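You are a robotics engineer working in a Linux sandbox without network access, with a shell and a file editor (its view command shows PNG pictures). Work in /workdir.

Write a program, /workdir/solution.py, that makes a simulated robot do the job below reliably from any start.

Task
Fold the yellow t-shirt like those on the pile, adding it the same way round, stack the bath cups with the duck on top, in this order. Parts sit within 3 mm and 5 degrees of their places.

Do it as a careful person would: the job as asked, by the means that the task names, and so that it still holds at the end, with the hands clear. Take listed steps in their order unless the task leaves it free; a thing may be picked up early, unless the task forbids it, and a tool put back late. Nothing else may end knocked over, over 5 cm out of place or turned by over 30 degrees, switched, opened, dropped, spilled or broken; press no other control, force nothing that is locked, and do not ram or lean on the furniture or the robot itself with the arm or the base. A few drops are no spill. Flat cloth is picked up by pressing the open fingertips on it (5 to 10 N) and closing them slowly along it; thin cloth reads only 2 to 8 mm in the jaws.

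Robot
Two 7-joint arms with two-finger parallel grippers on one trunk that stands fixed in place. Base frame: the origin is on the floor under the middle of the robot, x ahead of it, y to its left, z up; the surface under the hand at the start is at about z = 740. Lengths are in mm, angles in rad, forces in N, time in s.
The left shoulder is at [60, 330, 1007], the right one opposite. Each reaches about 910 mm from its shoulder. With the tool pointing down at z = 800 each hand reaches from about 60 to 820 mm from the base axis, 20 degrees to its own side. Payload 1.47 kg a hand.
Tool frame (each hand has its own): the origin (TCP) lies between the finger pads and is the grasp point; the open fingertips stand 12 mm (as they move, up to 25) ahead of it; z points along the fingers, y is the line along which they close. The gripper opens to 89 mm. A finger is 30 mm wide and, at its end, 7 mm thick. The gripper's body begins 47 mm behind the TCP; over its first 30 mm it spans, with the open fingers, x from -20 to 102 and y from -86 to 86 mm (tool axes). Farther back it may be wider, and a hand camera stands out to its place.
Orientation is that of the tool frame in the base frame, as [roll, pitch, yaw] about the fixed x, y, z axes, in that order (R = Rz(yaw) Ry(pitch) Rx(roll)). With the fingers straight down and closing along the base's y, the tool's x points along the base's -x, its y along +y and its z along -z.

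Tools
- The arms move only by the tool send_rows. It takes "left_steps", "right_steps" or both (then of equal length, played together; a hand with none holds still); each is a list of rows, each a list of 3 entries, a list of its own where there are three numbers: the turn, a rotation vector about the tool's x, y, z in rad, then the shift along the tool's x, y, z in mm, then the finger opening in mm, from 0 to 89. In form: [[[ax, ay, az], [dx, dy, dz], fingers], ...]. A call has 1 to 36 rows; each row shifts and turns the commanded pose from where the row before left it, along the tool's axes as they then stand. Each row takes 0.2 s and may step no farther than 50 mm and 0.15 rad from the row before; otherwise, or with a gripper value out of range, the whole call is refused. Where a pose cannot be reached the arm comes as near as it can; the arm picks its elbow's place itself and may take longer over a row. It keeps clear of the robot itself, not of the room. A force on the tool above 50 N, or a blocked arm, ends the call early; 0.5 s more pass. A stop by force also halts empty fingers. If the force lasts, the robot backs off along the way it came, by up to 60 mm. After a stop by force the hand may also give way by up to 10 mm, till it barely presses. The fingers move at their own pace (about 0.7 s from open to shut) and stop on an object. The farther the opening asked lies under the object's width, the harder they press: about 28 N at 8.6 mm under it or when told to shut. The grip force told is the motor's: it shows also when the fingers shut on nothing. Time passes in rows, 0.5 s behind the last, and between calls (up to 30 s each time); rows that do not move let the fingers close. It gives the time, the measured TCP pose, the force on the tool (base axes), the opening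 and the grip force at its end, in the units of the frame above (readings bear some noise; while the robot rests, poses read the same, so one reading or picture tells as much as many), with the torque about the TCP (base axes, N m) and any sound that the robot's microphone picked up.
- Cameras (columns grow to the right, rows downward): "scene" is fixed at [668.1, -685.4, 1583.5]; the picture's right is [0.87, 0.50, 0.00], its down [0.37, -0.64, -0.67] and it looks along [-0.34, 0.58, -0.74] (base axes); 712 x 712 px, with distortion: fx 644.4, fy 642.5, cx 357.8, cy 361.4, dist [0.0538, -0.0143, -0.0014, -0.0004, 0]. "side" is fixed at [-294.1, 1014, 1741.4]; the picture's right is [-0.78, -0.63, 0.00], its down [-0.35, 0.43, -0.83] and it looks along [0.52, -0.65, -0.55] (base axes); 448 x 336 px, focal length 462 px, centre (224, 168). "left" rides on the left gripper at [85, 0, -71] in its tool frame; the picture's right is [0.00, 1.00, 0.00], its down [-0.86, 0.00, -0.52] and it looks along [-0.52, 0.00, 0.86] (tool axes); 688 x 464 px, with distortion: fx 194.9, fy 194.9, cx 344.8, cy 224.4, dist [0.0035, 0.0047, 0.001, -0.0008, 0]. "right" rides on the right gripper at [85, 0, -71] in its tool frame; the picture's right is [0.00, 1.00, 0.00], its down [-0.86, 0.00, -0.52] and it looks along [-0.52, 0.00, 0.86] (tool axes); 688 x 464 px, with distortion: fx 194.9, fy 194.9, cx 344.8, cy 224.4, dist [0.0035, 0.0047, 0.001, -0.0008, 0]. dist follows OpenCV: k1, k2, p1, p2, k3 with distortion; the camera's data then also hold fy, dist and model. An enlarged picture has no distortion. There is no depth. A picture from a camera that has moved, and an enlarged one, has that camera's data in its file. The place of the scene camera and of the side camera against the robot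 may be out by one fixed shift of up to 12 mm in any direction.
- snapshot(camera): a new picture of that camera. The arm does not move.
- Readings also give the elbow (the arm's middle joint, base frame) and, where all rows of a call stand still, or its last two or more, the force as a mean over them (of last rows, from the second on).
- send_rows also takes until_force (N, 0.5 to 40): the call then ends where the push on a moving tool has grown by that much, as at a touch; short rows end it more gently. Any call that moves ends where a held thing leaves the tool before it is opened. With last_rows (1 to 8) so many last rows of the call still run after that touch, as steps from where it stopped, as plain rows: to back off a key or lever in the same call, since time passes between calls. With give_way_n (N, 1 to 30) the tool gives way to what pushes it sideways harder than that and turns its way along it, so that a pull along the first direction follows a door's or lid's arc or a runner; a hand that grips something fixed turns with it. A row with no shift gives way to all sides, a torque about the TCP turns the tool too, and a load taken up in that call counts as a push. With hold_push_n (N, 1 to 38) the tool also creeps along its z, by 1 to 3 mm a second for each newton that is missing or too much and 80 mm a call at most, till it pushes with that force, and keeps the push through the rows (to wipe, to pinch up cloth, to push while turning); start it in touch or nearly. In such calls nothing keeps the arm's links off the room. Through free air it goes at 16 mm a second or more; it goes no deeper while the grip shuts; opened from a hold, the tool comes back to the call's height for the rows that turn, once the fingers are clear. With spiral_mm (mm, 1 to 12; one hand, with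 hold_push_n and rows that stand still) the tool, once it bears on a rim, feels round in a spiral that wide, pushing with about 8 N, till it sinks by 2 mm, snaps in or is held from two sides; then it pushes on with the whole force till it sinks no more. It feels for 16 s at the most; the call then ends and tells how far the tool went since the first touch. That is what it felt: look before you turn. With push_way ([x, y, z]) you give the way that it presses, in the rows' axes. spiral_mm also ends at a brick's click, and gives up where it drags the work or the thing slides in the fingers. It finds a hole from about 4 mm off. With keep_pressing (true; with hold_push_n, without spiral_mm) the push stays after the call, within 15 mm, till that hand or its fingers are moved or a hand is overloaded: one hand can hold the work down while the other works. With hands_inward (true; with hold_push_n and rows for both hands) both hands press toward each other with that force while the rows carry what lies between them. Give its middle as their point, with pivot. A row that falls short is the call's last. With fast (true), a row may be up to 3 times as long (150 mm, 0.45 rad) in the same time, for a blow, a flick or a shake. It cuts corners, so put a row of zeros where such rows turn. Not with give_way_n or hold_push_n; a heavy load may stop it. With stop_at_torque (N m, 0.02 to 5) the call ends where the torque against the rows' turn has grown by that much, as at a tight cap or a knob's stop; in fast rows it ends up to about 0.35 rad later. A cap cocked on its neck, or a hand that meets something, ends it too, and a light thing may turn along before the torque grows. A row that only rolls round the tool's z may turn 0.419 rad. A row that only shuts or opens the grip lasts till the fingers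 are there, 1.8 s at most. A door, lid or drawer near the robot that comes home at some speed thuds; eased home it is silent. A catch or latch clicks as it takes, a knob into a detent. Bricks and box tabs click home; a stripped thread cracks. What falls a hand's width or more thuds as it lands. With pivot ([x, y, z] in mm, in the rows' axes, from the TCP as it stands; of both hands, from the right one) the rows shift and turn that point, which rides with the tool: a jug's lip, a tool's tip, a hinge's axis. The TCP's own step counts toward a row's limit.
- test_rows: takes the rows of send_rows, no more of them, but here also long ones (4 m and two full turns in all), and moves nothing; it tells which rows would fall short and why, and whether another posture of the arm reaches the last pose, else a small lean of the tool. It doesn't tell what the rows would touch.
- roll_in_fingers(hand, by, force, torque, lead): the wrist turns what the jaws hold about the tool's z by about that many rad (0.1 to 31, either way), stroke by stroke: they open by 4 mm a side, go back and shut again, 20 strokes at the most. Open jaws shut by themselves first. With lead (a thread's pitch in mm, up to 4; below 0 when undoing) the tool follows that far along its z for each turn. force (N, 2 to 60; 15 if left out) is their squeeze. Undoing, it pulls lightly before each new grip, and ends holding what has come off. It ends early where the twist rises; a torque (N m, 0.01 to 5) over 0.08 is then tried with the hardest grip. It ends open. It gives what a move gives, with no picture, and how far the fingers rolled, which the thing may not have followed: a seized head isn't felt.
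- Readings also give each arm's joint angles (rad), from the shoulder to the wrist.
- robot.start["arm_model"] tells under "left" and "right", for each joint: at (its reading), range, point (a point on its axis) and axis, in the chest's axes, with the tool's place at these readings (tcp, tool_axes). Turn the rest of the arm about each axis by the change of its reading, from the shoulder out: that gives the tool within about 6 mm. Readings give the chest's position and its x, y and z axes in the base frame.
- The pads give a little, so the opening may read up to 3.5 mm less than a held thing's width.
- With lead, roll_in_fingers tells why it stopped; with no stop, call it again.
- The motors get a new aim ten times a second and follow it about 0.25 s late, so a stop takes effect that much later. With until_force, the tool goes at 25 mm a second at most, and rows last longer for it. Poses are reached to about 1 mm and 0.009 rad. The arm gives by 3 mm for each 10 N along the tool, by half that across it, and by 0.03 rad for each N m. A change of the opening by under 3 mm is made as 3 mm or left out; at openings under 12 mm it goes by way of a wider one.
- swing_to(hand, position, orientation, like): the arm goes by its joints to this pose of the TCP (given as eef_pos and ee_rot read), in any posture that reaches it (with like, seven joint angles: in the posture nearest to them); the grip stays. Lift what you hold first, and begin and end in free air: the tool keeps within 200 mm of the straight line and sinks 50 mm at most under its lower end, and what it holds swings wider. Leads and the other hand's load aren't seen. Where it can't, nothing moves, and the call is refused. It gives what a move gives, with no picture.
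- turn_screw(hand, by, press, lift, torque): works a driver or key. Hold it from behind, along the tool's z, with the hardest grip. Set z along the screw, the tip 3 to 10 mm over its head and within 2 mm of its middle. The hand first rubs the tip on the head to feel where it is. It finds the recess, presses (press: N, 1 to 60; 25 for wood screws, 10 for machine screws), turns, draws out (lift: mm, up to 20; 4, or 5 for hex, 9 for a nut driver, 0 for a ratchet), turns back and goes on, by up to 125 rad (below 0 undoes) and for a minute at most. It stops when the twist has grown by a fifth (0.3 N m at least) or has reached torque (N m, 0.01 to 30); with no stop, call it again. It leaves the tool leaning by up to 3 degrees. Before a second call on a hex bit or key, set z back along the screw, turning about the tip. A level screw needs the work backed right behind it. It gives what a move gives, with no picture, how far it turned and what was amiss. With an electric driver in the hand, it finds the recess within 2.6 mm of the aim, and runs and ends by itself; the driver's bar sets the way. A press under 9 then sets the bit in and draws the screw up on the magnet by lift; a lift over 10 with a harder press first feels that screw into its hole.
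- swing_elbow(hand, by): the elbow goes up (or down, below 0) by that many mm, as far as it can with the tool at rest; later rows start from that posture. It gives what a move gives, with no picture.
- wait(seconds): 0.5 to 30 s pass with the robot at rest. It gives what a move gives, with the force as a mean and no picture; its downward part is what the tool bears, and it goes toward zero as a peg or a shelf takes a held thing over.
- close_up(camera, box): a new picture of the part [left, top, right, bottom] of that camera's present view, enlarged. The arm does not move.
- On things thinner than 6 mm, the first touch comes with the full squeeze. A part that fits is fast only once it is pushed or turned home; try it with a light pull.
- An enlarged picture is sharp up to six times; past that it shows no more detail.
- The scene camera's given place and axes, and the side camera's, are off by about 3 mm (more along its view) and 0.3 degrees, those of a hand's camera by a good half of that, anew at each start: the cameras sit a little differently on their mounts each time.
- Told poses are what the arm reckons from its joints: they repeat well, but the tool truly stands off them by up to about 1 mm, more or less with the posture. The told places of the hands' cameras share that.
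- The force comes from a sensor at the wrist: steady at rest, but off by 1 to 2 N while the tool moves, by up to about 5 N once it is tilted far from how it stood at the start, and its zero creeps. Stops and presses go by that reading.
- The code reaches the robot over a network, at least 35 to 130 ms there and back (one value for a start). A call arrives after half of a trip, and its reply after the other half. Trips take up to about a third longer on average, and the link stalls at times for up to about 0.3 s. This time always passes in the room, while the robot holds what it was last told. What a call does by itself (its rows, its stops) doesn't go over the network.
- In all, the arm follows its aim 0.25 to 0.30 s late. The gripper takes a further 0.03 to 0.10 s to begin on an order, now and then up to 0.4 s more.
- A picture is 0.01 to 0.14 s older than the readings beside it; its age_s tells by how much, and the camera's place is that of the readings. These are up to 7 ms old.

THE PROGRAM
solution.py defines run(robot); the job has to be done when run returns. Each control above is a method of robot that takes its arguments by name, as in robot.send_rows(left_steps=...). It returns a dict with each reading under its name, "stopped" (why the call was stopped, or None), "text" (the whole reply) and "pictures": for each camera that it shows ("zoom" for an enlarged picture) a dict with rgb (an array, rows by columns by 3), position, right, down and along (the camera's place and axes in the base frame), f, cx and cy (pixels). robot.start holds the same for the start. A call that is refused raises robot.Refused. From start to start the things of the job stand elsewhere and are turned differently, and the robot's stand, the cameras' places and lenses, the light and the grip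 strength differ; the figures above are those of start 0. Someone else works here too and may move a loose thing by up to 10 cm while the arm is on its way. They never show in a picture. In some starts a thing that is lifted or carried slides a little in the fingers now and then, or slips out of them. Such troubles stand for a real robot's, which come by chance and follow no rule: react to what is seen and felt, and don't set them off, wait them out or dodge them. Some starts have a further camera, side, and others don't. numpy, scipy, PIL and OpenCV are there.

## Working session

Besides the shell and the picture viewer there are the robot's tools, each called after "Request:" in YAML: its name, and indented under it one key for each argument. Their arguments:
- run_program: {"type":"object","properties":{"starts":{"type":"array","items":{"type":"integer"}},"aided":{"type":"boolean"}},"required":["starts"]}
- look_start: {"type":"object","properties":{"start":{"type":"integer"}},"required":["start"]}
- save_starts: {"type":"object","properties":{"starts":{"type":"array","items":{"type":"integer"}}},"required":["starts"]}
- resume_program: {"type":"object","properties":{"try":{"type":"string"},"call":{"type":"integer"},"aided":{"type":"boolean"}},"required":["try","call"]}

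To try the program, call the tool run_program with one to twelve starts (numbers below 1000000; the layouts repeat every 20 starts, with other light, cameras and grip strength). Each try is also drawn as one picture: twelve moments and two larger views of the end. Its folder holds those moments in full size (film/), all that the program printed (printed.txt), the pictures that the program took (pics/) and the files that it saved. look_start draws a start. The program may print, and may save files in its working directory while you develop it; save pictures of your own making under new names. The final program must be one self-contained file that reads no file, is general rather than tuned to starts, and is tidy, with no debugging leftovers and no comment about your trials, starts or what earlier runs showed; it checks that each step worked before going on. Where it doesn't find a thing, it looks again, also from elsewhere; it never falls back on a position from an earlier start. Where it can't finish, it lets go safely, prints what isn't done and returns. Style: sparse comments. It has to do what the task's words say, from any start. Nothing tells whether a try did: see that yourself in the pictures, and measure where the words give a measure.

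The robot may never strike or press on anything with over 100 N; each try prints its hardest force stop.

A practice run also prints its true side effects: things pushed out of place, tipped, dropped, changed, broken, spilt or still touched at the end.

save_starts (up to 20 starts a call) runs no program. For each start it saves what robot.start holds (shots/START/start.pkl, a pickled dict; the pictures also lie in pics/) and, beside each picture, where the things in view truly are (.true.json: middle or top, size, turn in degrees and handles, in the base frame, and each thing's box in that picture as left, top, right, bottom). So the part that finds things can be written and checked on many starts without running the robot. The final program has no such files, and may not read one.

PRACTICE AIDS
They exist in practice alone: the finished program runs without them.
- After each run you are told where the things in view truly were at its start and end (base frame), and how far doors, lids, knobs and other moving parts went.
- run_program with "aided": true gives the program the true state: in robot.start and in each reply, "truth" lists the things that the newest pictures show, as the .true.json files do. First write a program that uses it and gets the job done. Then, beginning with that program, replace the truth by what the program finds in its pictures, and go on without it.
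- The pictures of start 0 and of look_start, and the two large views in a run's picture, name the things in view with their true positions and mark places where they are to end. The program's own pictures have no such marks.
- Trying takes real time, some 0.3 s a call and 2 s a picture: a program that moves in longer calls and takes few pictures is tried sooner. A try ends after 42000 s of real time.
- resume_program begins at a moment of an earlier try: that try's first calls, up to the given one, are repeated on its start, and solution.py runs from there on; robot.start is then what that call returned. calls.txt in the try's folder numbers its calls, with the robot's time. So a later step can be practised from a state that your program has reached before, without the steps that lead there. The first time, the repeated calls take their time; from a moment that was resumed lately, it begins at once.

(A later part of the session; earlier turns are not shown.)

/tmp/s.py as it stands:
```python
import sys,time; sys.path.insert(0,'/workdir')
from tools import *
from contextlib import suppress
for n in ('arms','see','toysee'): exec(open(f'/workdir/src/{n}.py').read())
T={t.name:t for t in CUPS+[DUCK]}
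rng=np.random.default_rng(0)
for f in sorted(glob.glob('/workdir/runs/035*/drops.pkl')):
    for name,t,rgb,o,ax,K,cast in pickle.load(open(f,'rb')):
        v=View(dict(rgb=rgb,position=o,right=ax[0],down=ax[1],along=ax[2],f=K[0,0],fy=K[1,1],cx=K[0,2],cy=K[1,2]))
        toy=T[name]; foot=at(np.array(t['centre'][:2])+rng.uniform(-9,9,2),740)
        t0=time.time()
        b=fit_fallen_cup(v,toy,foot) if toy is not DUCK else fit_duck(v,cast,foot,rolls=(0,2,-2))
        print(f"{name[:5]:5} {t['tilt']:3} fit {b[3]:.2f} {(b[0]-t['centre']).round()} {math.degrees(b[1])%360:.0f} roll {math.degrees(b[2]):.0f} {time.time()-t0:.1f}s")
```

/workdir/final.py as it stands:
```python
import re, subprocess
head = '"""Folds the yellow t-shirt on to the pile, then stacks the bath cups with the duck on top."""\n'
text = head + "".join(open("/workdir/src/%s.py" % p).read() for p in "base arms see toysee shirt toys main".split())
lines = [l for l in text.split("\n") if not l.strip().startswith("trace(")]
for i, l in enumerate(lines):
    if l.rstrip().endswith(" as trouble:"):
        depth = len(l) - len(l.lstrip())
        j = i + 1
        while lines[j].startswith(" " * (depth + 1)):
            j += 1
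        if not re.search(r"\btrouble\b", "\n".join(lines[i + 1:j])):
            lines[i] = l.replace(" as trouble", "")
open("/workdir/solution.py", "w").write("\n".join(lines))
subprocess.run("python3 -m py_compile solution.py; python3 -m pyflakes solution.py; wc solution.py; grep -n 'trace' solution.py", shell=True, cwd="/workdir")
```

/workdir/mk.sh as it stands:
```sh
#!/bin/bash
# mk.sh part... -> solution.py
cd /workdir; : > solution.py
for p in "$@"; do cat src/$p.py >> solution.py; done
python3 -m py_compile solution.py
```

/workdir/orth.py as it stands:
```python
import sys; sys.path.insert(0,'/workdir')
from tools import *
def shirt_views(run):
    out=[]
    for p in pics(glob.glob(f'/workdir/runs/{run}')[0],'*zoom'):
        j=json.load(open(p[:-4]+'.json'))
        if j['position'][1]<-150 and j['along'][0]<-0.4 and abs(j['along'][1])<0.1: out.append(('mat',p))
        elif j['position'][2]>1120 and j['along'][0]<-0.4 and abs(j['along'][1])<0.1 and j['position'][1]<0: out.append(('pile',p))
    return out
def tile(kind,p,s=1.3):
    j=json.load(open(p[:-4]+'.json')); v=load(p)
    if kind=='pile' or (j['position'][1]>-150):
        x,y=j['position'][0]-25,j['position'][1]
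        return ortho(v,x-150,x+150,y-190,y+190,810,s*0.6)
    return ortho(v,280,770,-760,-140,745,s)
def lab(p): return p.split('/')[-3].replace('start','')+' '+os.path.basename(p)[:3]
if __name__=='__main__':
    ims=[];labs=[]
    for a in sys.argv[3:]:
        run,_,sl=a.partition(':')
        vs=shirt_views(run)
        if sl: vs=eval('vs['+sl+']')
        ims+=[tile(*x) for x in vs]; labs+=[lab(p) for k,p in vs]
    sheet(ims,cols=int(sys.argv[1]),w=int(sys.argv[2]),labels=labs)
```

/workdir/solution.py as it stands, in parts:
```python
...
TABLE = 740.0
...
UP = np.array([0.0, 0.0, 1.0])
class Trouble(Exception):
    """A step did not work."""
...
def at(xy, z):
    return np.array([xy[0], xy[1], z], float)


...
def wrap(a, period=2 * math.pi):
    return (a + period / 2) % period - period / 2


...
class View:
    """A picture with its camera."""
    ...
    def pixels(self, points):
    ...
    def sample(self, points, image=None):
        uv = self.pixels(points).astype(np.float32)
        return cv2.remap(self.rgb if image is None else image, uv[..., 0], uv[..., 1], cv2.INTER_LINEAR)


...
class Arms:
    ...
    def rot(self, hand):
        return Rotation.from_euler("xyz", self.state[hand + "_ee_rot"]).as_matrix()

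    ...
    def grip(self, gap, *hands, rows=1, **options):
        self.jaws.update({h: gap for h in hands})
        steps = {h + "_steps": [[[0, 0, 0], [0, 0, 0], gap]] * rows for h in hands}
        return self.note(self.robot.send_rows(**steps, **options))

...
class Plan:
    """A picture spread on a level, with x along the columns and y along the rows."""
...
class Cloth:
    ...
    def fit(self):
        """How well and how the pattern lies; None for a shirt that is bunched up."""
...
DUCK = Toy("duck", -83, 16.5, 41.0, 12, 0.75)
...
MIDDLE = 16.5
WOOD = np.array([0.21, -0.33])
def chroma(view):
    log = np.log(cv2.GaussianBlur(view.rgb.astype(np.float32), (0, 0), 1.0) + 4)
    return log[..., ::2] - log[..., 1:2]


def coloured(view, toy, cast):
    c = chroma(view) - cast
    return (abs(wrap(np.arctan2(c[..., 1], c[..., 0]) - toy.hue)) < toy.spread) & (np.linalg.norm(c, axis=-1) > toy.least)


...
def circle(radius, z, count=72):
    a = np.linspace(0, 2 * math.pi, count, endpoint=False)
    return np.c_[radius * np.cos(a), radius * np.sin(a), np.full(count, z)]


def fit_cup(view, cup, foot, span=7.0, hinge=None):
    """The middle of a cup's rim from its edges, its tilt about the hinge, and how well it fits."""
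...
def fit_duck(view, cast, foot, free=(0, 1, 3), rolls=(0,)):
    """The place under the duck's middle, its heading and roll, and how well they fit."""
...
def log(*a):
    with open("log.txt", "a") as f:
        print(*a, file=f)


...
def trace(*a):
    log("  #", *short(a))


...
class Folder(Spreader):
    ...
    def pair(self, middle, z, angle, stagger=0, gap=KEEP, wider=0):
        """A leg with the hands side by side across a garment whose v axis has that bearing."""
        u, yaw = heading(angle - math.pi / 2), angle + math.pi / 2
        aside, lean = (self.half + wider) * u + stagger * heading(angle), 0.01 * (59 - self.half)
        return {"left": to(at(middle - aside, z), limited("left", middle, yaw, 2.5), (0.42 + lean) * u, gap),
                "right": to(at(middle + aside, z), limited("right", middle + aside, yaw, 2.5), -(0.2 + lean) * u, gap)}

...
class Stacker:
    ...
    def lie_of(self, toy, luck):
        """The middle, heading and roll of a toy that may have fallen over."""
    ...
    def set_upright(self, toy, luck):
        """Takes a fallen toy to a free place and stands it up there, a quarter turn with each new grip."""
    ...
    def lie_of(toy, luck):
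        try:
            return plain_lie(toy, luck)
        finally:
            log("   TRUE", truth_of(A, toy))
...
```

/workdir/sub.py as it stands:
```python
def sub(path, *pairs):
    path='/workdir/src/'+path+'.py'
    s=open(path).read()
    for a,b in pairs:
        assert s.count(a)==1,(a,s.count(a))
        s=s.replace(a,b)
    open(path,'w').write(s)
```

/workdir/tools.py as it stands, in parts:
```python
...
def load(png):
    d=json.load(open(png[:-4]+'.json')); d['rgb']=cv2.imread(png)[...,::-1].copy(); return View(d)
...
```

View /workdir/v/a.jpg

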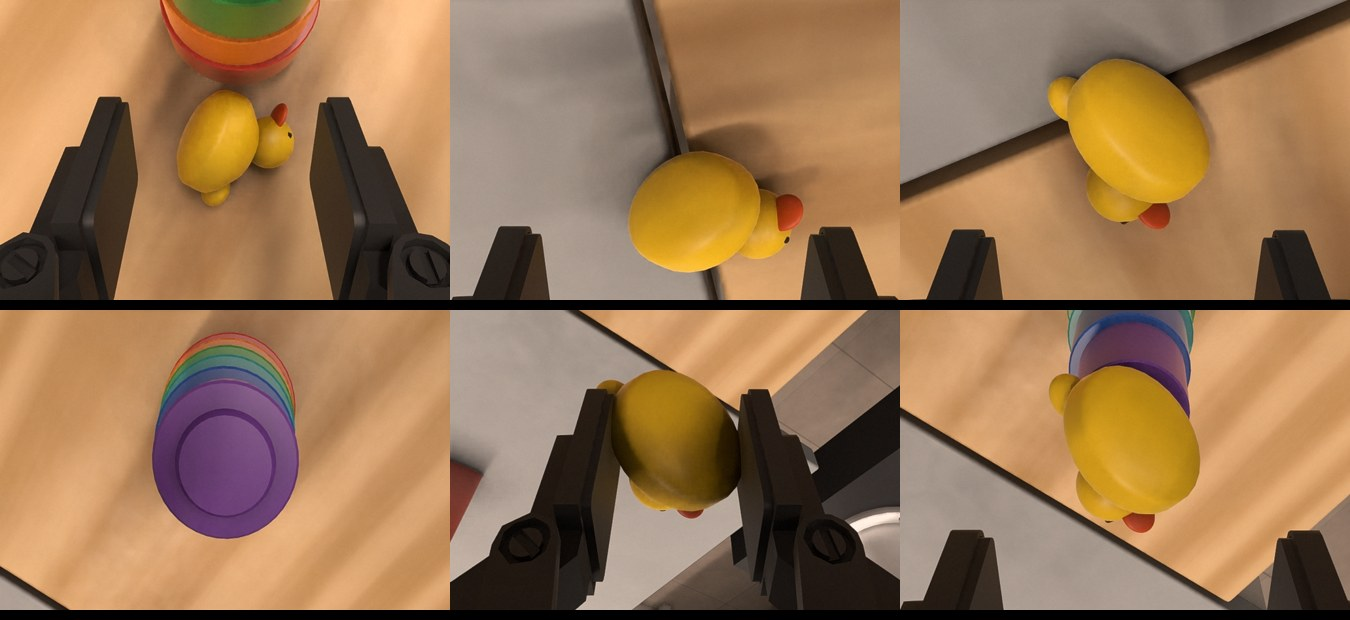

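```bash
cd /workdir && for h in False True; do echo $h; grep -h "measure duck $h" runs/02[4-9]*/log.txt runs/03[0-7]*/log.txt 2>/dev/null | awk '{print $NF}' | sort -n | uniq -c | awk '{printf "%s:%s ",$2,$1}'; echo; done; grep "measure duck" runs/03[0-7]*/log.txt | awk '$NF<0.92' | cut -c1-120; grep -B1 -A1 "lie duck" runs/03[67]*/log.txt | grep -v grasp | cut -c1-140
```

```text
False
0.0:4 0.72:1 0.77:3 0.79:1 0.8:2 0.82:1 0.83:2 0.85:3 0.86:1 0.87:1 0.88:5 0.89:10 0.9:5 0.91:6 0.92:6 0.93:23 0.94:29 0.95:13 0.96:21 0.97:54 0.98:41 0.99:5 
True
0.74:1 0.76:1 0.77:1 0.8:2 0.81:5 0.82:7 0.83:5 0.84:1 0.85:8 0.87:1 0.88:2 0.89:5 0.9:1 0.91:2 0.92:5 0.93:11 0.94:4 0.96:1 
runs/030_start1/log.txt:  # measure duck True ['461.6', '175.5', '945.6'] 1.97 0.82
runs/030_start10/log.txt:  # measure duck True ['458.9', '177.1', '944.5'] 5.26 0.85
runs/030_start5/log.txt:  # measure duck True ['463.0', '178.0', '944.5'] 2.0 0.81
runs/030_start7/log.txt:  # measure duck True ['462.7', '178.5', '944.0'] 2.21 0.82
runs/032_start11/log.txt:  # measure duck True ['463.2', '177.8', '945.2'] 2.14 0.81
runs/032_start13/log.txt:  # measure duck True ['464.4', '177.6', '944.8'] 2.06 0.81
runs/032_start15/log.txt:  # measure duck True ['460.6', '179.1', '942.8'] 2.22 0.89
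runs/032_start3/log.txt:  # measure duck True ['461.4', '179.9', '942.3'] 4.91 0.89
runs/032_start3/log.txt:  # measure duck False ['501.2', '130.2', '923.0'] 4.93 0.89
runs/032_start3/log.txt:  # measure duck True ['461.1', '181.1', '945.4'] 5.42 0.83
runs/032_start3/log.txt:  # measure duck False ['500.2', '129.4', '924.9'] 5.42 0.89
runs/033_start21/log.txt:  # measure duck True ['465.5', '179.1', '945.5'] 2.0 0.82
runs/033_start23/log.txt:  # measure duck False ['466.6', '207.1', '740.0'] 3.83 0.9
runs/033_start23/log.txt:  # measure duck False ['464.5', '210.1', '740.0'] 3.75 0.9
runs/033_start23/log.txt:  # measure duck False ['461.7', '213.5', '740.0'] 3.74 0.91
runs/033_start23/log.txt:  # measure duck False ['461.4', '212.2', '740.0'] 3.83 0.9
runs/033_start23/log.txt:  # measure duck False ['459.4', '212.7', '740.0'] 3.77 0.9
runs/033_start23/log.txt:  # measure duck True ['458.5', '176.4', '949.1'] 1.82 0.76
runs/033_start24/log.txt:  # measure duck True ['461.6', '182.9', '938.9'] 2.25 0.91
runs/033_start25/log.txt:  # measure duck False ['462.2', '229.2', '740.0'] 3.65 0.91
runs/033_start25/log.txt:  # measure duck True ['464.0', '176.6', '947.2'] 2.0 0.82
runs/033_start27/log.txt:  # measure duck True ['469.3', '182.4', '945.5'] 2.17 0.83
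runs/033_start28/log.txt:  # measure duck False ['433.2', '222.0', '740.0'] 0.0 0.0
runs/033_start28/log.txt:  # measure duck False ['433.2', '222.0', '740.0'] 0.0 0.0
runs/033_start30/log.txt:  # measure duck False ['504.9', '205.8', '740.0'] 3.39 0.91
runs/033_start30/log.txt:  # measure duck False ['504.9', '205.7', '740.0'] 3.4 0.91
runs/033_start30/log.txt:  # measure duck False ['506.1', '205.4', '740.0'] 3.44 0.9
runs/033_start30/log.txt:  # measure duck True ['460.5', '181.4', '945.0'] 4.82 0.85
runs/033_start30/log.txt:  # measure duck False ['499.8', '130.0', '923.0'] 4.92 0.88
runs/033_start30/log.txt:  # measure duck True ['459.9', '181.3', '945.3'] 5.42 0.83
runs/033_start30/log.txt:  # measure duck False ['499.6', '129.8', '926.8'] -0.87 0.89
runs/033_start31/log.txt:  # measure duck False ['485.0', '219.6', '740.0'] 3.86 0.91
runs/033_start31/log.txt:  # measure duck True ['462.5', '185.0', '937.2'] 5.32 0.87
runs/034_start32/log.txt:  # measure duck True ['463.6', '184.3', '944.8'] 1.97 0.82
runs/034_start33/log.txt:  # measure duck True ['461.0', '179.8', '941.1'] 5.35 0.85
runs/034_start34/log.txt:  # measure duck True ['464.3', '180.7', '944.3'] 2.16 0.91
runs/034_start35/log.txt:  # measure duck True ['462.4', '179.2', '949.0'] 2.33 0.9
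runs/034_start36/log.txt:  # measure duck True ['464.0', '179.7', '943.9'] 2.07 0.82
runs/034_start37/log.txt:  # measure duck True ['466.2', '182.5', '946.6'] 2.12 0.89
runs/034_start39/log.txt:  # measure duck True ['466.8', '181.5', '945.8'] 2.11 0.89
runs/034_start41/log.txt:  # measure duck True ['461.8', '177.5', '942.5'] 2.03 0.85
runs/034_start43/log.txt:  # measure duck True ['463.3', '182.7', '939.3'] 5.18 0.85
runs/034_start43/log.txt:  # measure duck False ['501.7', '131.0', '925.8'] 2.03 0.89
runs/036_start38/log.txt:  # measure duck False ['535.0', '287.6', '740.0'] 0.41 0.91
runs/036_start38/log.txt:  # measure duck False ['535.6', '287.6', '740.0'] 0.43 0.85
runs/036_start38/log.txt:  # measure duck True ['464.6', '180.1', '943.1'] 5.11 0.77
runs/036_start38/log.txt:  # measure duck False ['502.3', '126.5', '928.2'] 5.38 0.89
runs/036_start38/log.txt:  # measure duck False ['500.5', '128.7', '923.0'] 5.38 0.85
runs/036_start38/log.txt:  # measure duck False ['500.7', '128.7', '923.0'] 5.39 0.86
runs/036_start38/log.txt:  # measure duck True ['464.3', '179.2', '945.1'] 5.39 0.81
runs/036_start38/log.txt:  # measure duck False ['501.8', '128.1', '928.6'] 5.41 0.89
runs/036_start44/log.txt:  # measure duck False ['538.8', '265.4', '740.0'] 0.86 0.77
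runs/036_start44/log.txt:  # measure duck False ['541.2', '265.4', '740.0'] 3.68 0.72
runs/036_start44/log.txt:  # measure duck False ['517.6', '285.1', '740.0'] 4.81 0.89
runs/036_start48/log.txt:  # measure duck False ['376.3', '229.6', '740.0'] 0.67 0.88
runs/036_start48/log.txt:  # measure duck False ['376.3', '232.4', '740.0'] 4.71 0.85
runs/036_start48/log.txt:  # measure duck False ['530.6', '272.3', '740.0'] 1.86 0.8
runs/036_start48/log.txt:  # measure duck False ['528.8', '272.7', '740.0'] 4.14 0.77
runs/036_start48/log.txt:  # measure duck False ['495.2', '278.5', '740.0'] 0.68 0.77
runs/036_start48/log.txt:  # measure duck False ['496.8', '278.5', '740.0'] 5.12 0.8
runs/036_start48/log.txt:  # measure duck False ['495.0', '270.1', '740.0'] 3.95 0.79
runs/036_start48/log.txt:  # measure duck False ['498.6', '272.1', '740.0'] 4.91 0.83
runs/036_start48/log.txt:  # measure duck True ['459.8', '181.8', '944.3'] -0.34 0.74
runs/036_start48/log.txt:  # measure duck False ['499.8', '129.2', '921.8'] 0.0 0.0
runs/036_start48/log.txt:  # measure duck False ['499.8', '129.2', '921.8'] 0.0 0.0
runs/037_start20/log.txt:  # measure duck False ['504.6', '285.9', '740.0'] 4.09 0.89
runs/037_start20/log.txt:  # measure duck True ['445.8', '164.3', '944.1'] 5.31 0.84
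runs/037_start20/log.txt:  # measure duck False ['479.2', '111.0', '924.4'] -0.96 0.89
runs/037_start21/log.txt:  # measure duck False ['436.2', '231.0', '740.0'] 6.02 0.88
runs/037_start21/log.txt:  # measure duck False ['435.6', '231.2', '740.0'] 6.02 0.88
runs/037_start21/log.txt:  # measure duck False ['507.2', '277.5', '740.0'] 1.2 0.88
runs/037_start21/log.txt:  # measure duck True ['466.3', '180.2', '945.3'] 5.3 0.83
runs/037_start21/log.txt:  # measure duck False ['501.2', '129.4', '925.5'] 5.28 0.89
runs/037_start45/log.txt:  # measure duck False ['480.8', '283.5', '740.0'] 1.05 0.87
runs/037_start45/log.txt:  # measure duck False ['482.0', '285.1', '740.0'] 5.13 0.83
runs/037_start45/log.txt:  # measure duck True ['457.0', '186.8', '937.2'] -0.35 0.85
runs/037_start45/log.txt:  # measure duck False ['501.3', '130.3', '923.1'] -0.33 0.82
runs/036_start38/log.txt:  # lie duck [426, 55, 756] 3.8 -2.36 2.05
runs/036_start38/log.txt-   TRUE {'centre': [430.0, 45.0, 752.0], 'tilt': 115, 'yaw': 157.0}
--
runs/036_start38/log.txt:  # lie duck [535, 287, 756] 0.41 -0.08 1.99
runs/036_start38/log.txt-   TRUE {'centre': [536.0, 288.0, 760.0], 'tilt': 0, 'yaw': 115.0}
--
runs/036_start44/log.txt:  # lie duck [540, 262, 756] 3.6 2.01 2.07
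runs/036_start44/log.txt-   TRUE {'centre': [537.0, 269.0, 753.0], 'tilt': 109, 'yaw': 98.0}
--
runs/036_start44/log.txt:  # lie duck [538, 259, 756] 3.61 2.02 2.06
runs/036_start44/log.txt-   TRUE {'centre': [535.0, 266.0, 753.0], 'tilt': 109, 'yaw': 98.0}
--
runs/036_start44/log.txt:  # lie duck [538, 265, 756] 3.73 2.17 1.95
runs/036_start44/log.txt-   TRUE {'centre': [533.0, 270.0, 752.0], 'tilt': 115, 'yaw': 86.0}
--
runs/036_start44/log.txt:  # lie duck [535, 295, 756] 4.54 2.07 2.01
runs/036_start44/log.txt-   TRUE {'centre': [527.0, 296.0, 752.0], 'tilt': 116, 'yaw': 140.0}
--
runs/036_start46/log.txt:  # lie duck [559, 231, 756] 5.16 -1.9 1.96
runs/036_start46/log.txt-   TRUE {'centre': [564.0, 234.0, 752.0], 'tilt': 115, 'yaw': -114.0}
--
runs/036_start47/log.txt:  # lie duck [497, 218, 756] 2.65 -0.08 2.06
runs/036_start47/log.txt-   TRUE {'centre': [495.0, 219.0, 760.0], 'tilt': 0, 'yaw': -119.0}
--
runs/036_start48/log.txt:  # lie duck [513, 170, 756] 0.61 1.76 1.87
runs/036_start48/log.txt-   TRUE {'centre': [521.0, 169.0, 760.0], 'tilt': 83, 'yaw': 44.0}
--
runs/036_start48/log.txt:  # lie duck [531, 271, 756] 2.33 2.05 1.99
runs/036_start48/log.txt-   TRUE {'centre': [533.0, 275.0, 752.0], 'tilt': 116, 'yaw': 5.0}
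--
runs/036_start48/log.txt:  # lie duck [499, 277, 756] 4.94 0.7 2.03
runs/036_start48/log.txt-   TRUE {'centre': [494.0, 276.0, 762.0], 'tilt': 43, 'yaw': 6.0}
--
runs/037_start20/log.txt:  # lie duck [597, 221, 756] 4.39 -1.58 2.01
runs/037_start20/log.txt-   TRUE {'centre': [606.0, 217.0, 752.0], 'tilt': 115, 'yaw': -158.0}
--
runs/037_start21/log.txt:  # lie duck [410, 308, 756] 5.17 2.16 1.98
runs/037_start21/log.txt-   TRUE {'centre': [402.0, 309.0, 752.0], 'tilt': 115, 'yaw': 17.0}
--
runs/037_start21/log.txt:  # lie duck [536, 284, 756] 0.74 -2.02 2.05
runs/037_start21/log.txt-   TRUE {'centre': [530.0, 290.0, 753.0], 'tilt': 110, 'yaw': -35.0}
--
runs/037_start22/log.txt:  # lie duck [669, 147, 756] 3.88 -2.0 1.98
runs/037_start22/log.txt-   TRUE {'centre': [674.0, 142.0, 752.0], 'tilt': 115, 'yaw': 173.0}
--
runs/037_start45/log.txt:  # lie duck [479, 182, 756] 4.68 0.88 1.95
runs/037_start45/log.txt-   TRUE {'centre': [474.0, 182.0, 752.0], 'tilt': 115, 'yaw': 143.0}
```

```bash
cd /workdir && cat > duckfit.py <<'E'
import sys,re,glob,json,pickle,os
sys.path.insert(0,'/workdir')
from orth import load
from solution import *
import solution
def view(p):
    j=json.load(open(p[:-4]+'.json')); j['rgb']=cv2.imread(p)[...,::-1]; return View(j)
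if not os.path.exists('ducks.pkl'):
    rec=[]
    for d in sorted(glob.glob('runs/03[467]_*')):
        L=open(d+'/log.txt').read()
        ts=[eval(m) for m in re.findall(r"lie duck.*\n   TRUE (\{.*\})",L)]
        m=re.search(r"measure duck False \['([\d.]+)', '([\d.]+)', '740.0'\] \S+ 0.[89]",L)
        if m: ts.append({'centre':[float(m[1]),float(m[2]),760],'tilt':0})
        pics=sorted(glob.glob(d+'/pics/*zoom.png'))[-45:]
        vs=[view(p) for p in pics]
        for v in vs[::-1]:
            if v.origin[2]>1050 and abs(v.origin[1]-130)<150:
                wood=v.sample(Plan(v,(330,60),(800,260),TABLE,10).grid,chroma(v)).reshape(-1,2); cast=np.median(wood[wood.any(1)],0)-WOOD; break
        for t in ts:
            c=np.array(t['centre'])
            for p,v in zip(pics,vs):
                px=v.pixels(c)/v.rgb.shape[1::-1]
                if abs(px-.5).max()<.25 and np.linalg.norm(v.origin-c)<210 and v.sample(circle(6,0)[None]+c,coloured(v,DUCK,cast).astype(np.float32)).mean()>.8:
                    rec.append((p,t,cast))
    pickle.dump(rec,open('ducks.pkl','wb'))
for p,t,cast in pickle.load(open('ducks.pkl','rb')):
    v=view(p); foot=at(np.add(t['centre'][:2],(4,-4)),TABLE)
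    r=[fit_duck(v,cast,foot,(0,1,3),(roll,)) for roll in (0,2,-2)]
    print(p[5:].replace('/pics/',' ')[:16],t['tilt'],*['%.2f(%.1f)'%(f[3],wrap(f[1])) for f in r], '' if (r[0][3]>max(r[1][3],r[2][3]))==(t['tilt']==0) else 'WRONG')
E
python3 duckfit.py
```

```text
034_start32 301_ 0 0.96(-2.6) 0.78(-2.6) 0.81(-0.0) 
034_start32 303_ 0 0.94(-2.6) 0.67(-2.2) 0.69(-2.6) 
034_start33 467_ 0 0.95(-2.5) 0.81(1.1) 0.80(-2.6) 
034_start33 470_ 0 0.93(-2.5) 0.74(1.7) 0.74(-2.8) 
034_start34 635_ 0 0.94(-2.6) 0.77(-2.6) 0.79(0.0) 
034_start34 637_ 0 0.94(-2.6) 0.70(0.7) 0.70(-2.8) 
034_start35 298_ 0 0.94(-2.7) 0.72(-2.7) 0.74(0.1) 
034_start35 300_ 0 0.92(-2.7) 0.69(-2.4) 0.69(-3.1) 
034_start36 263_ 0 0.97(-2.5) 0.80(-2.0) 0.80(0.0) 
034_start36 265_ 0 0.95(-2.5) 0.68(-2.1) 0.69(-2.5) 
034_start37 290_ 0 0.94(-2.8) 0.83(-2.8) 0.85(-0.4) 
034_start37 293_ 0 0.93(-2.8) 0.68(-2.8) 0.69(-3.0) 
034_start39 292_ 0 0.94(-2.2) 0.72(1.1) 0.71(-2.3) 
034_start39 294_ 0 0.94(-2.2) 0.69(-1.7) 0.70(-2.2) 
034_start40 350_ 0 0.95(-2.2) 0.82(-2.2) 0.85(0.2) 
034_start40 352_ 0 0.96(-2.2) 0.70(-2.3) 0.71(0.9) 
034_start41 317_ 0 0.97(-2.6) 0.78(-2.7) 0.81(0.0) 
034_start41 319_ 0 0.96(-2.6) 0.67(-2.3) 0.70(-2.5) 
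034_start42 513_ 0 0.98(-2.7) 0.76(-2.8) 0.79(0.0) 
034_start42 515_ 0 0.98(-2.7) 0.70(-2.2) 0.71(0.4) 
034_start43 257_ 0 0.94(-2.5) 0.84(1.3) 0.83(-2.6) 
034_start43 261_ 0 0.97(-2.6) 0.74(0.4) 0.75(-2.9) 
036_start38 224_ 115 0.84(0.6) 0.82(0.4) 0.89(-2.4) 
036_start38 246_ 0 0.89(0.4) 0.80(-3.1) 0.74(0.6) 
036_start38 248_ 0 0.91(0.4) 0.81(-3.1) 0.78(0.6) 
036_start38 250_ 0 0.85(0.4) 0.65(0.7) 0.67(-2.8) 
036_start38 210_ 0 0.93(2.3) 0.78(-0.2) 0.76(2.5) 
036_start38 212_ 0 0.94(2.4) 0.73(3.0) 0.73(-0.8) 
036_start44 229_ 109 0.77(0.9) 0.93(-2.7) 0.77(2.7) 
036_start44 231_ 109 0.73(-0.5) 0.90(-2.6) 0.76(-0.9) 
036_start44 241_ 109 0.83(-2.5) 0.94(-2.7) 0.80(-0.2) 
036_start44 253_ 109 0.76(-2.5) 0.93(-2.7) 0.76(-0.6) 
036_start44 263_ 109 0.75(-0.5) 0.89(-2.6) 0.76(-0.8) 
036_start44 229_ 109 0.77(0.8) 0.93(-2.7) 0.77(2.7) 
036_start44 231_ 109 0.73(-0.5) 0.90(-2.6) 0.76(-1.0) 
036_start44 241_ 109 0.83(-2.6) 0.94(-2.7) 0.80(-0.1) 
036_start44 253_ 109 0.76(-2.5) 0.93(-2.7) 0.77(2.8) 
036_start44 263_ 109 0.75(-0.5) 0.89(-2.6) 0.76(-0.9) 
036_start44 229_ 115 0.77(0.9) 0.93(-2.7) 0.76(1.1) 
036_start44 231_ 115 0.73(-0.5) 0.90(-2.6) 0.75(-1.3) 
036_start44 241_ 115 0.83(-2.5) 0.94(-2.7) 0.80(-0.4) 
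036_start44 253_ 115 0.77(0.6) 0.93(-2.7) 0.77(2.7) 
036_start44 263_ 115 0.75(-0.5) 0.89(-2.6) 0.76(-0.8) 
036_start44 280_ 116 0.80(-1.6) 0.91(-1.8) 0.80(0.4) 
036_start44 297_ 0 0.89(-1.5) 0.68(1.4) 0.67(0.5) 
036_start44 299_ 0 0.98(-1.5) 0.74(1.7) 0.73(1.6) 
036_start46 300_ 115 0.69(-0.7) 0.76(1.2) 0.88(-1.1) 
036_start46 286_ 0 0.97(-2.7) 0.77(-2.7) 0.80(-0.0) 
036_start46 288_ 0 0.98(-2.7) 0.71(0.5) 0.71(0.4) 
036_start47 255_ 0 0.92(2.7) 0.82(0.4) 0.83(2.7) 
036_start47 257_ 0 0.92(2.7) 0.81(0.5) 0.82(2.8) 
036_start47 259_ 0 0.95(2.6) 0.74(-0.4) 0.74(-0.6) 
036_start47 240_ 0 0.94(3.0) 0.76(2.9) 0.77(-0.6) 
036_start47 242_ 0 0.95(3.0) 0.74(-0.2) 0.73(2.0) 
036_start48 271_ 83 0.81(2.9) 0.84(0.4) 0.76(-1.9) 
036_start48 283_ 116 0.77(-2.1) 0.92(2.2) 0.79(1.3) 
036_start48 293_ 116 0.75(2.2) 0.91(2.3) 0.78(1.7) 
036_start48 309_ 43 0.77(0.7) 0.78(-1.5) 0.79(0.3) 
036_start48 311_ 43 0.80(-1.2) 0.80(-1.2) 0.75(0.7) WRONG
036_start48 321_ 43 0.79(-2.0) 0.79(-1.2) 0.75(0.7) WRONG
036_start48 339_ 43 0.83(-1.4) 0.77(2.5) 0.77(-1.9) WRONG
036_start48 257_ 0 0.88(0.7) 0.89(-1.6) 0.87(0.7) WRONG
036_start48 259_ 0 0.85(-1.6) 0.90(-1.6) 0.81(0.6) WRONG
037_start20 292_ 115 0.75(-1.5) 0.78(0.3) 0.91(-1.9) 
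037_start20 278_ 0 0.96(-1.9) 0.88(-1.8) 0.88(0.5) 
037_start20 280_ 0 0.98(-1.8) 0.72(-1.4) 0.74(1.2) 
037_start21 210_ 115 0.90(-1.0) 0.89(-1.1) 0.90(1.2) 
037_start21 228_ 110 0.89(-1.6) 0.87(-1.6) 0.94(0.7) 
037_start21 196_ 0 0.88(-0.3) 0.66(-0.0) 0.66(-0.5) 
037_start21 198_ 0 0.88(-0.3) 0.66(2.8) 0.66(2.7) 
037_start22 266_ 115 0.75(-2.3) 0.77(-1.7) 0.90(-2.4) 
037_start22 252_ 0 0.97(-2.6) 0.78(-2.6) 0.80(0.0) 
037_start22 254_ 0 0.98(-2.6) 0.70(-2.2) 0.71(0.5) 
037_start45 226_ 115 0.73(-1.9) 0.88(-1.6) 0.77(0.2) 
037_start45 214_ 0 0.97(-2.5) 0.79(-2.6) 0.83(0.0) 
037_start45 216_ 0 0.98(-2.5) 0.70(0.6) 0.72(0.5) 
```

```bash
cd /workdir && python3 - <<'E'
from sub import sub
sub('toysee',
('def fit_duck(view, cast, foot, free=(0, 1, 3), rolls=(0,)):','def fit_duck(view, cast, foot, held=False):'),
('"""The place under the duck\'s middle, its heading and roll, and how well they fit."""','"""The place under the duck\'s middle, its heading, its roll if it lies on a side, and how well they fit."""'),
('moves = np.diag([1, 1, 1, 0.04, 0.04])[list(free)]','moves = np.diag([1, 1, 1, 0.04, 0])[[0, 1, 2, 3] if held else [0, 1, 3]]'),
('''    starts = [[*foot, a, roll] for a in np.arange(0, 6.2, math.pi / 4) for roll in rolls]
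    rough = max((climb(score, p, moves, (6, 3)) for p in starts), key=lambda f: f[0])[1]
    best, p = climb(score, rough, moves, (2, 1, 0.4, 0.2))
''','''    def fit(roll):
        rough = best_of(climb(score, [*foot, a, roll], moves, (6, 3)) for a in np.arange(0, 6.2, math.pi / 4))[1]
        return climb(score, rough, moves, (2, 1, 0.4, 0.2))

    best, p = best_of(fit(roll) for roll in ((0,) if held else (0, 2, -2)))
'''),
('def climb(score','def best_of(scored):\n    return max(scored, key=lambda pair: pair[0])\n\n\ndef climb(score'),
('best, p = max((climb(fine, climb(coarse, s, moves, (0.6, 0.3))[1], moves, (0.3, 0.15, 0.06)) for s in starts), key=lambda f: f[0])',
 'best, p = best_of(climb(fine, climb(coarse, s, moves, (0.6, 0.3))[1], moves, (0.3, 0.15, 0.06)) for s in starts)'),
('best, p = max(fits, key=lambda f: f[0])','best, p = best_of(fits)'),
)
sub('toys',
('share, xy = max(strays, key=lambda f: f[0])','share, xy = best_of(strays)'),
('''                trace("grasp", margin, max(found, key=lambda f: f[0]))
                return max(found, key=lambda f: f[0])[1]''','''                trace("grasp", margin, best_of(found))
                return best_of(found)[1]'''),
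('np.arange(-0.75, -0.05, 0.05)','np.arange(-0.75, -0.17, 0.04)'),
('''                found, angle, _, match = fit_duck(view, self.cast, foot, (0, 1, 2, 3) if held else (0, 1, 3))
            else:
                found, angle, match = fit_cup(view, toy, foot, (10 if held else span) + wider, A.rot("left")[:, 1] if held else None)
            trace("measure", toy.name, held, found.round(1).astype(str), angle, match)
            if match > (0.72 if toy is DUCK else 1.8):
''','''                found, angle, roll, match = fit_duck(view, self.cast, foot, held)
                fits = match > 0.72 and not roll
            else:
                found, angle, match = fit_cup(view, toy, foot, (10 if held else span) + wider, A.rot("left")[:, 1] if held else None)
                fits = match > 1.8
            trace("measure", toy.name, held, found.round(1).astype(str), angle, fits, match)
            if fits:
'''),
('''            foot, angle, roll, match = fit_duck(view, self.cast, foot, (0, 1, 3, 4), (0, 2, -2))
            middle, match = foot + MIDDLE * UP, 2.2 * match
''','''            foot, angle, roll, match = fit_duck(view, self.cast, foot)
            middle = foot + MIDDLE * UP
'''),
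('        if match < 1.45:','        if match < (0.7 if toy is DUCK else 1.45):'),
('''    def set_upright(self, toy, luck):
        """Takes a fallen toy to a free place and stands it up there, a quarter turn with each new grip."""
        A = self.arms
        middle, angle, roll = self.lie_of(toy, luck)
        self.places[toy] = middle[:2]
        if abs(roll) < 0.35:
            return
''','''    def set_upright(self, toy, luck):
        for _ in range(4):
            middle, angle, roll = self.lie_of(toy, luck)
            self.places[toy] = middle[:2]
            if abs(roll) < 0.35:
                return
            self.turn_over(toy, luck, middle, angle, roll)
        raise Trouble("the %s does not stand up" % toy.name)

    def turn_over(self, toy, luck, middle, angle, roll):
        """Takes a fallen toy to a free place and stands it up there, a quarter turn with each new grip."""
        A = self.arms
'''),
)
E
./mk.sh base arms see toysee dbg shirt toys main slip && python3 - <<'E'
import sys,glob,json,time
from solution import *
def view(p):
    j=json.load(open(p[:-4]+'.json')); j['rgb']=cv2.imread(p)[...,::-1]; return View(j)
import pickle
casts={p.split('/')[1]:c for p,t,c in pickle.load(open('ducks.pkl','rb'))}
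import re
for d,c in casts.items():
    m=re.findall(r"measure duck False \['([\d.]+)', '([\d.]+)', '(9[\d.]+)'\] \S+ (\S+)",open('runs/%s/log.txt'%d).read())
    if not m: continue
    t=time.time()
    f=fit_duck(view(sorted(glob.glob('runs/%s/pics/*zoom.png'%d))[-1]),c,np.array(m[-1][:3],float))
    print(d,m[-1][3],f[2],round(f[3],2),round(time.time()-t,1))
E
```

```text
034_start32 0.97 0.0 0.97 0.7
034_start33 0.93 0.0 0.93 0.6
034_start34 0.98 0.0 0.98 0.7
034_start35 0.97 0.0 0.97 0.7
034_start36 0.97 0.0 0.97 0.6
034_start37 0.98 0.0 0.98 0.6
034_start39 0.98 0.0 0.98 0.6
034_start40 0.99 0.0 0.99 0.6
034_start41 0.97 0.0 0.97 0.6
034_start42 0.97 0.0 0.97 0.6
034_start43 0.89 0.0 0.97 0.6
036_start38 0.89 0.0 0.89 0.6
036_start44 0.98 0.0 0.98 0.6
036_start46 0.98 0.0 0.98 0.6
036_start47 0.98 0.0 0.98 0.6
036_start48 0.0 0.0 0.0 0.3
037_start20 0.89 0.0 0.89 0.6
037_start21 0.89 0.0 0.89 0.6
037_start22 0.98 0.0 0.98 0.7
037_start45 0.82 2.0 0.91 0.6
```

```bash
cd /workdir && python3 - <<'E'
import re,glob,collections,numpy as np
E=collections.defaultdict(list)
lv={'red':0,'orange':1,'green':2,'teal':3,'blue':4,'purple':5}
for f in sorted(glob.glob('runs/03[2-7]*/log.txt')):
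    L=[l for l in open(f) if '# measure' in l]
    for a,b in zip(L,L[1:]):
        if ' True [' in b and ' False [' in a:
            n=a.split()[2]
            if n not in lv: continue
            p=np.array(re.findall(r"'([-\d.]+)'",a),float)
            E[n].append((round(p[2]-740-30*lv[n],1),f[5:16],float(a.split()[-1])))
for n,v in E.items():
    z=np.array([x[0] for x in v]); print(n,len(z),np.percentile(z,(5,25,50,75,95)).round(1),[x for x in v if abs(x[0])>1.7])
E
for s in 032_start3 033_start30 036_start38; do grep "measure \(duck\|purple\)\|# off\|seat" runs/$s/log.txt | tail -12 | cut -c1-90; echo; done
```

```text
red 43 [-2.3 -0.2  0.5  2.2  4.1] [(np.float64(-1.9), '032_start15', 2.78), (np.float64(1.8), '033_start21', 2.79), (np.float64(4.7), '033_start23', 2.63), (np.float64(-3.6), '033_start24', 2.53), (np.float64(2.8), '033_start25', 2.71), (np.float64(2.5), '033_start30', 2.74), (np.float64(-2.7), '033_start31', 2.3), (np.float64(3.0), '034_start34', 2.41), (np.float64(3.3), '034_start35', 2.73), (np.float64(2.9), '034_start37', 2.66), (np.float64(4.3), '034_start38', 2.61), (np.float64(2.6), '034_start39', 2.7), (np.float64(4.0), '035_start38', 2.58), (np.float64(4.1), '036_start38', 2.6), (np.float64(2.7), '036_start47', 2.54), (np.float64(-2.3), '036_start48', 2.68)]
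orange 41 [-2.3 -0.1  0.8  2.5  4.1] [(np.float64(2.3), '032_start11', 2.83), (np.float64(3.3), '033_start21', 3.1), (np.float64(4.9), '033_start23', 2.43), (np.float64(-3.6), '033_start24', 2.43), (np.float64(3.1), '033_start25', 2.62), (np.float64(2.5), '033_start30', 3.0), (np.float64(-2.7), '033_start31', 2.58), (np.float64(3.4), '034_start34', 2.29), (np.float64(3.3), '034_start35', 2.55), (np.float64(3.0), '034_start37', 2.49), (np.float64(4.4), '034_start38', 2.42), (np.float64(3.0), '034_start39', 2.42), (np.float64(4.1), '036_start38', 2.39), (np.float64(2.8), '036_start47', 2.4), (np.float64(-2.3), '036_start48', 2.55), (np.float64(2.4), '037_start21', 3.11)]
green 40 [-2.2 -0.2  1.1  2.4  4. ] [(np.float64(1.9), '032_start11', 2.69), (np.float64(2.4), '033_start21', 2.87), (np.float64(4.7), '033_start23', 2.57), (np.float64(-3.6), '033_start24', 2.6), (np.float64(3.1), '033_start25', 2.76), (np.float64(2.5), '033_start30', 2.75), (np.float64(-2.5), '033_start31', 2.41), (np.float64(3.3), '034_start34', 2.52), (np.float64(3.0), '034_start35', 2.71), (np.float64(3.2), '034_start37', 2.73), (np.float64(4.3), '034_start38', 2.71), (np.float64(3.0), '034_start39', 2.64), (np.float64(4.0), '036_start38', 2.53), (np.float64(2.6), '036_start47', 2.59), (np.float64(-2.2), '036_start48', 2.72)]
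teal 39 [-2.4 -0.4  0.8  2.4  4. ] [(np.float64(2.2), '032_start11', 2.65), (np.float64(3.5), '033_start21', 3.31), (np.float64(4.7), '033_start23', 2.62), (np.float64(-3.4), '033_start24', 2.49), (np.float64(3.5), '033_start25', 3.32), (np.float64(1.8), '033_start27', 2.72), (np.float64(2.6), '033_start30', 2.74), (np.float64(-2.6), '033_start31', 2.45), (np.float64(3.1), '034_start34', 2.41), (np.float64(4.0), '034_start35', 2.78), (np.float64(3.4), '034_start37', 2.68), (np.float64(2.6), '034_start39', 2.48), (np.float64(4.2), '036_start38', 2.52), (np.float64(2.9), '036_start47', 2.55), (np.float64(-2.4), '036_start48', 2.41)]
blue 38 [-1.6  0.5  1.3  2.9  3.8] [(np.float64(2.4), '032_start11', 2.67), (np.float64(2.2), '032_start18', 2.7), (np.float64(3.1), '033_start21', 2.88), (np.float64(5.1), '033_start23', 2.63), (np.float64(-2.9), '033_start24', 2.71), (np.float64(3.6), '033_start25', 2.93), (np.float64(2.7), '033_start27', 3.28), (np.float64(1.8), '033_start29', 2.71), (np.float64(3.0), '033_start30', 2.82), (np.float64(-2.0), '033_start31', 2.47), (np.float64(3.5), '034_start34', 2.57), (np.float64(3.6), '034_start35', 2.42), (np.float64(3.7), '034_start37', 2.83), (np.float64(3.3), '034_start39', 2.67), (np.float64(2.3), '034_start40', 2.73), (np.float64(1.8), '034_start43', 2.67), (np.float64(4.5), '036_start38', 2.71), (np.float64(3.1), '036_start47', 2.66), (np.float64(2.1), '037_start21', 2.9)]
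purple 44 [-1.1  0.8  1.9  2.8  4.6] [(np.float64(2.2), '032_start11', 2.24), (np.float64(2.6), '032_start18', 2.73), (np.float64(2.4), '032_start3/', 3.01), (np.float64(1.9), '032_start3/', 2.71), (np.float64(2.0), '032_start6/', 2.98), (np.float64(1.9), '033_start21', 2.36), (np.float64(4.6), '033_start23', 2.37), (np.float64(-2.2), '033_start24', 2.66), (np.float64(3.6), '033_start25', 2.33), (np.float64(1.9), '033_start27', 2.35), (np.float64(1.8), '033_start28', 2.62), (np.float64(3.4), '033_start30', 2.58), (np.float64(3.8), '033_start30', 3.26), (np.float64(-2.2), '033_start31', 2.76), (np.float64(1.9), '034_start32', 2.26), (np.float64(1.8), '034_start33', 3.17), (np.float64(3.9), '034_start34', 2.56), (np.float64(3.8), '034_start35', 2.6), (np.float64(3.4), '034_start37', 2.61), (np.float64(3.0), '034_start39', 2.51), (np.float64(2.5), '034_start40', 2.72), (np.float64(2.4), '034_start40', 2.77), (np.float64(2.8), '034_start43', 2.47), (np.float64(5.2), '036_start38', 2.62), (np.float64(5.6), '036_start38', 2.95), (np.float64(4.4), '036_start47', 2.9), (np.float64(2.5), '037_start21', 2.87)]
  # measure purple cup False ['498.8', '131.4', '892.4'] 0.0 3.01
  # measure duck True ['461.4', '179.9', '942.3'] 4.91 0.89
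  # seat [0.42, 0.21, -3.63] True
  # measure duck False ['501.2', '129.6', '925.4'] 4.92 0.93
  # off [2.4, -1.8, 0.0]
  # measure duck False ['500.2', '129.6', '923.0'] 4.92 0.95
  # measure duck False ['501.2', '130.2', '923.0'] 4.93 0.89
  # measure purple cup False ['499.4', '131.0', '891.9'] 0.0 2.71
  # measure duck True ['461.1', '181.1', '945.4'] 5.42 0.83
  # seat [0.27, -0.03, -1.5] True
  # measure duck False ['500.2', '129.4', '924.9'] 5.42 0.89
  # off [0.8, -1.6, 0.0]

  # measure purple cup False ['498.0', '132.2', '893.4'] 0.0 2.58
  # measure duck True ['460.5', '181.4', '945.0'] 4.82 0.85
  # seat [0.36, -0.33, 3.84] True
  # measure duck False ['498.8', '128.8', '926.4'] 4.91 0.97
  # off [0.8, -3.4, 0.0]
  # measure duck False ['498.4', '127.0', '923.0'] 4.85 0.94
  # measure duck False ['499.8', '130.0', '923.0'] 4.92 0.88
  # measure purple cup False ['499.6', '130.8', '893.8'] 0.0 3.26
  # measure duck True ['459.9', '181.3', '945.3'] 5.42 0.83
  # seat [-0.12, 0.05, -1.81] True
  # measure duck False ['499.6', '129.8', '926.8'] -0.87 0.89
  # off [0.0, -1.0, 0.0]

  # measure purple cup False ['502.1', '129.1', '895.2'] 0.0 2.62
  # measure duck True ['464.6', '180.1', '943.1'] 5.11 0.77
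  # seat [0.09, -0.01, -4.1] True
  # measure duck False ['502.3', '126.5', '928.2'] 5.38 0.89
  # off [0.2, -2.6, 0.0]
  # measure duck False ['500.5', '128.7', '923.0'] 5.38 0.85
  # measure duck False ['500.7', '128.7', '923.0'] 5.39 0.86
  # measure purple cup False ['501.8', '129.5', '895.6'] 0.0 2.95
  # measure duck True ['464.3', '179.2', '945.1'] 5.39 0.81
  # seat [0.4, -0.38, -3.22] True
  # measure duck False ['501.8', '128.1', '928.6'] 5.41 0.89
  # off [0.0, -1.4, 0.0]
```

```bash
cd /workdir && python3 final.py 2>/dev/null; cp solution.py final_038.py; mkdir -p src/v038 && cp src/{base,arms,see,toysee,shirt,toys,main}.py src/v038/; grep -n "except" solution.py
```

```text
 1482  8959 70900 solution.py
737:            except Trouble:
957:            except Trouble:
976:            except Trouble:
1122:            except Trouble as trouble:
1454:            except Trouble as trouble:
1479:    except (Trouble, ValueError, robot.Refused) as trouble:
```

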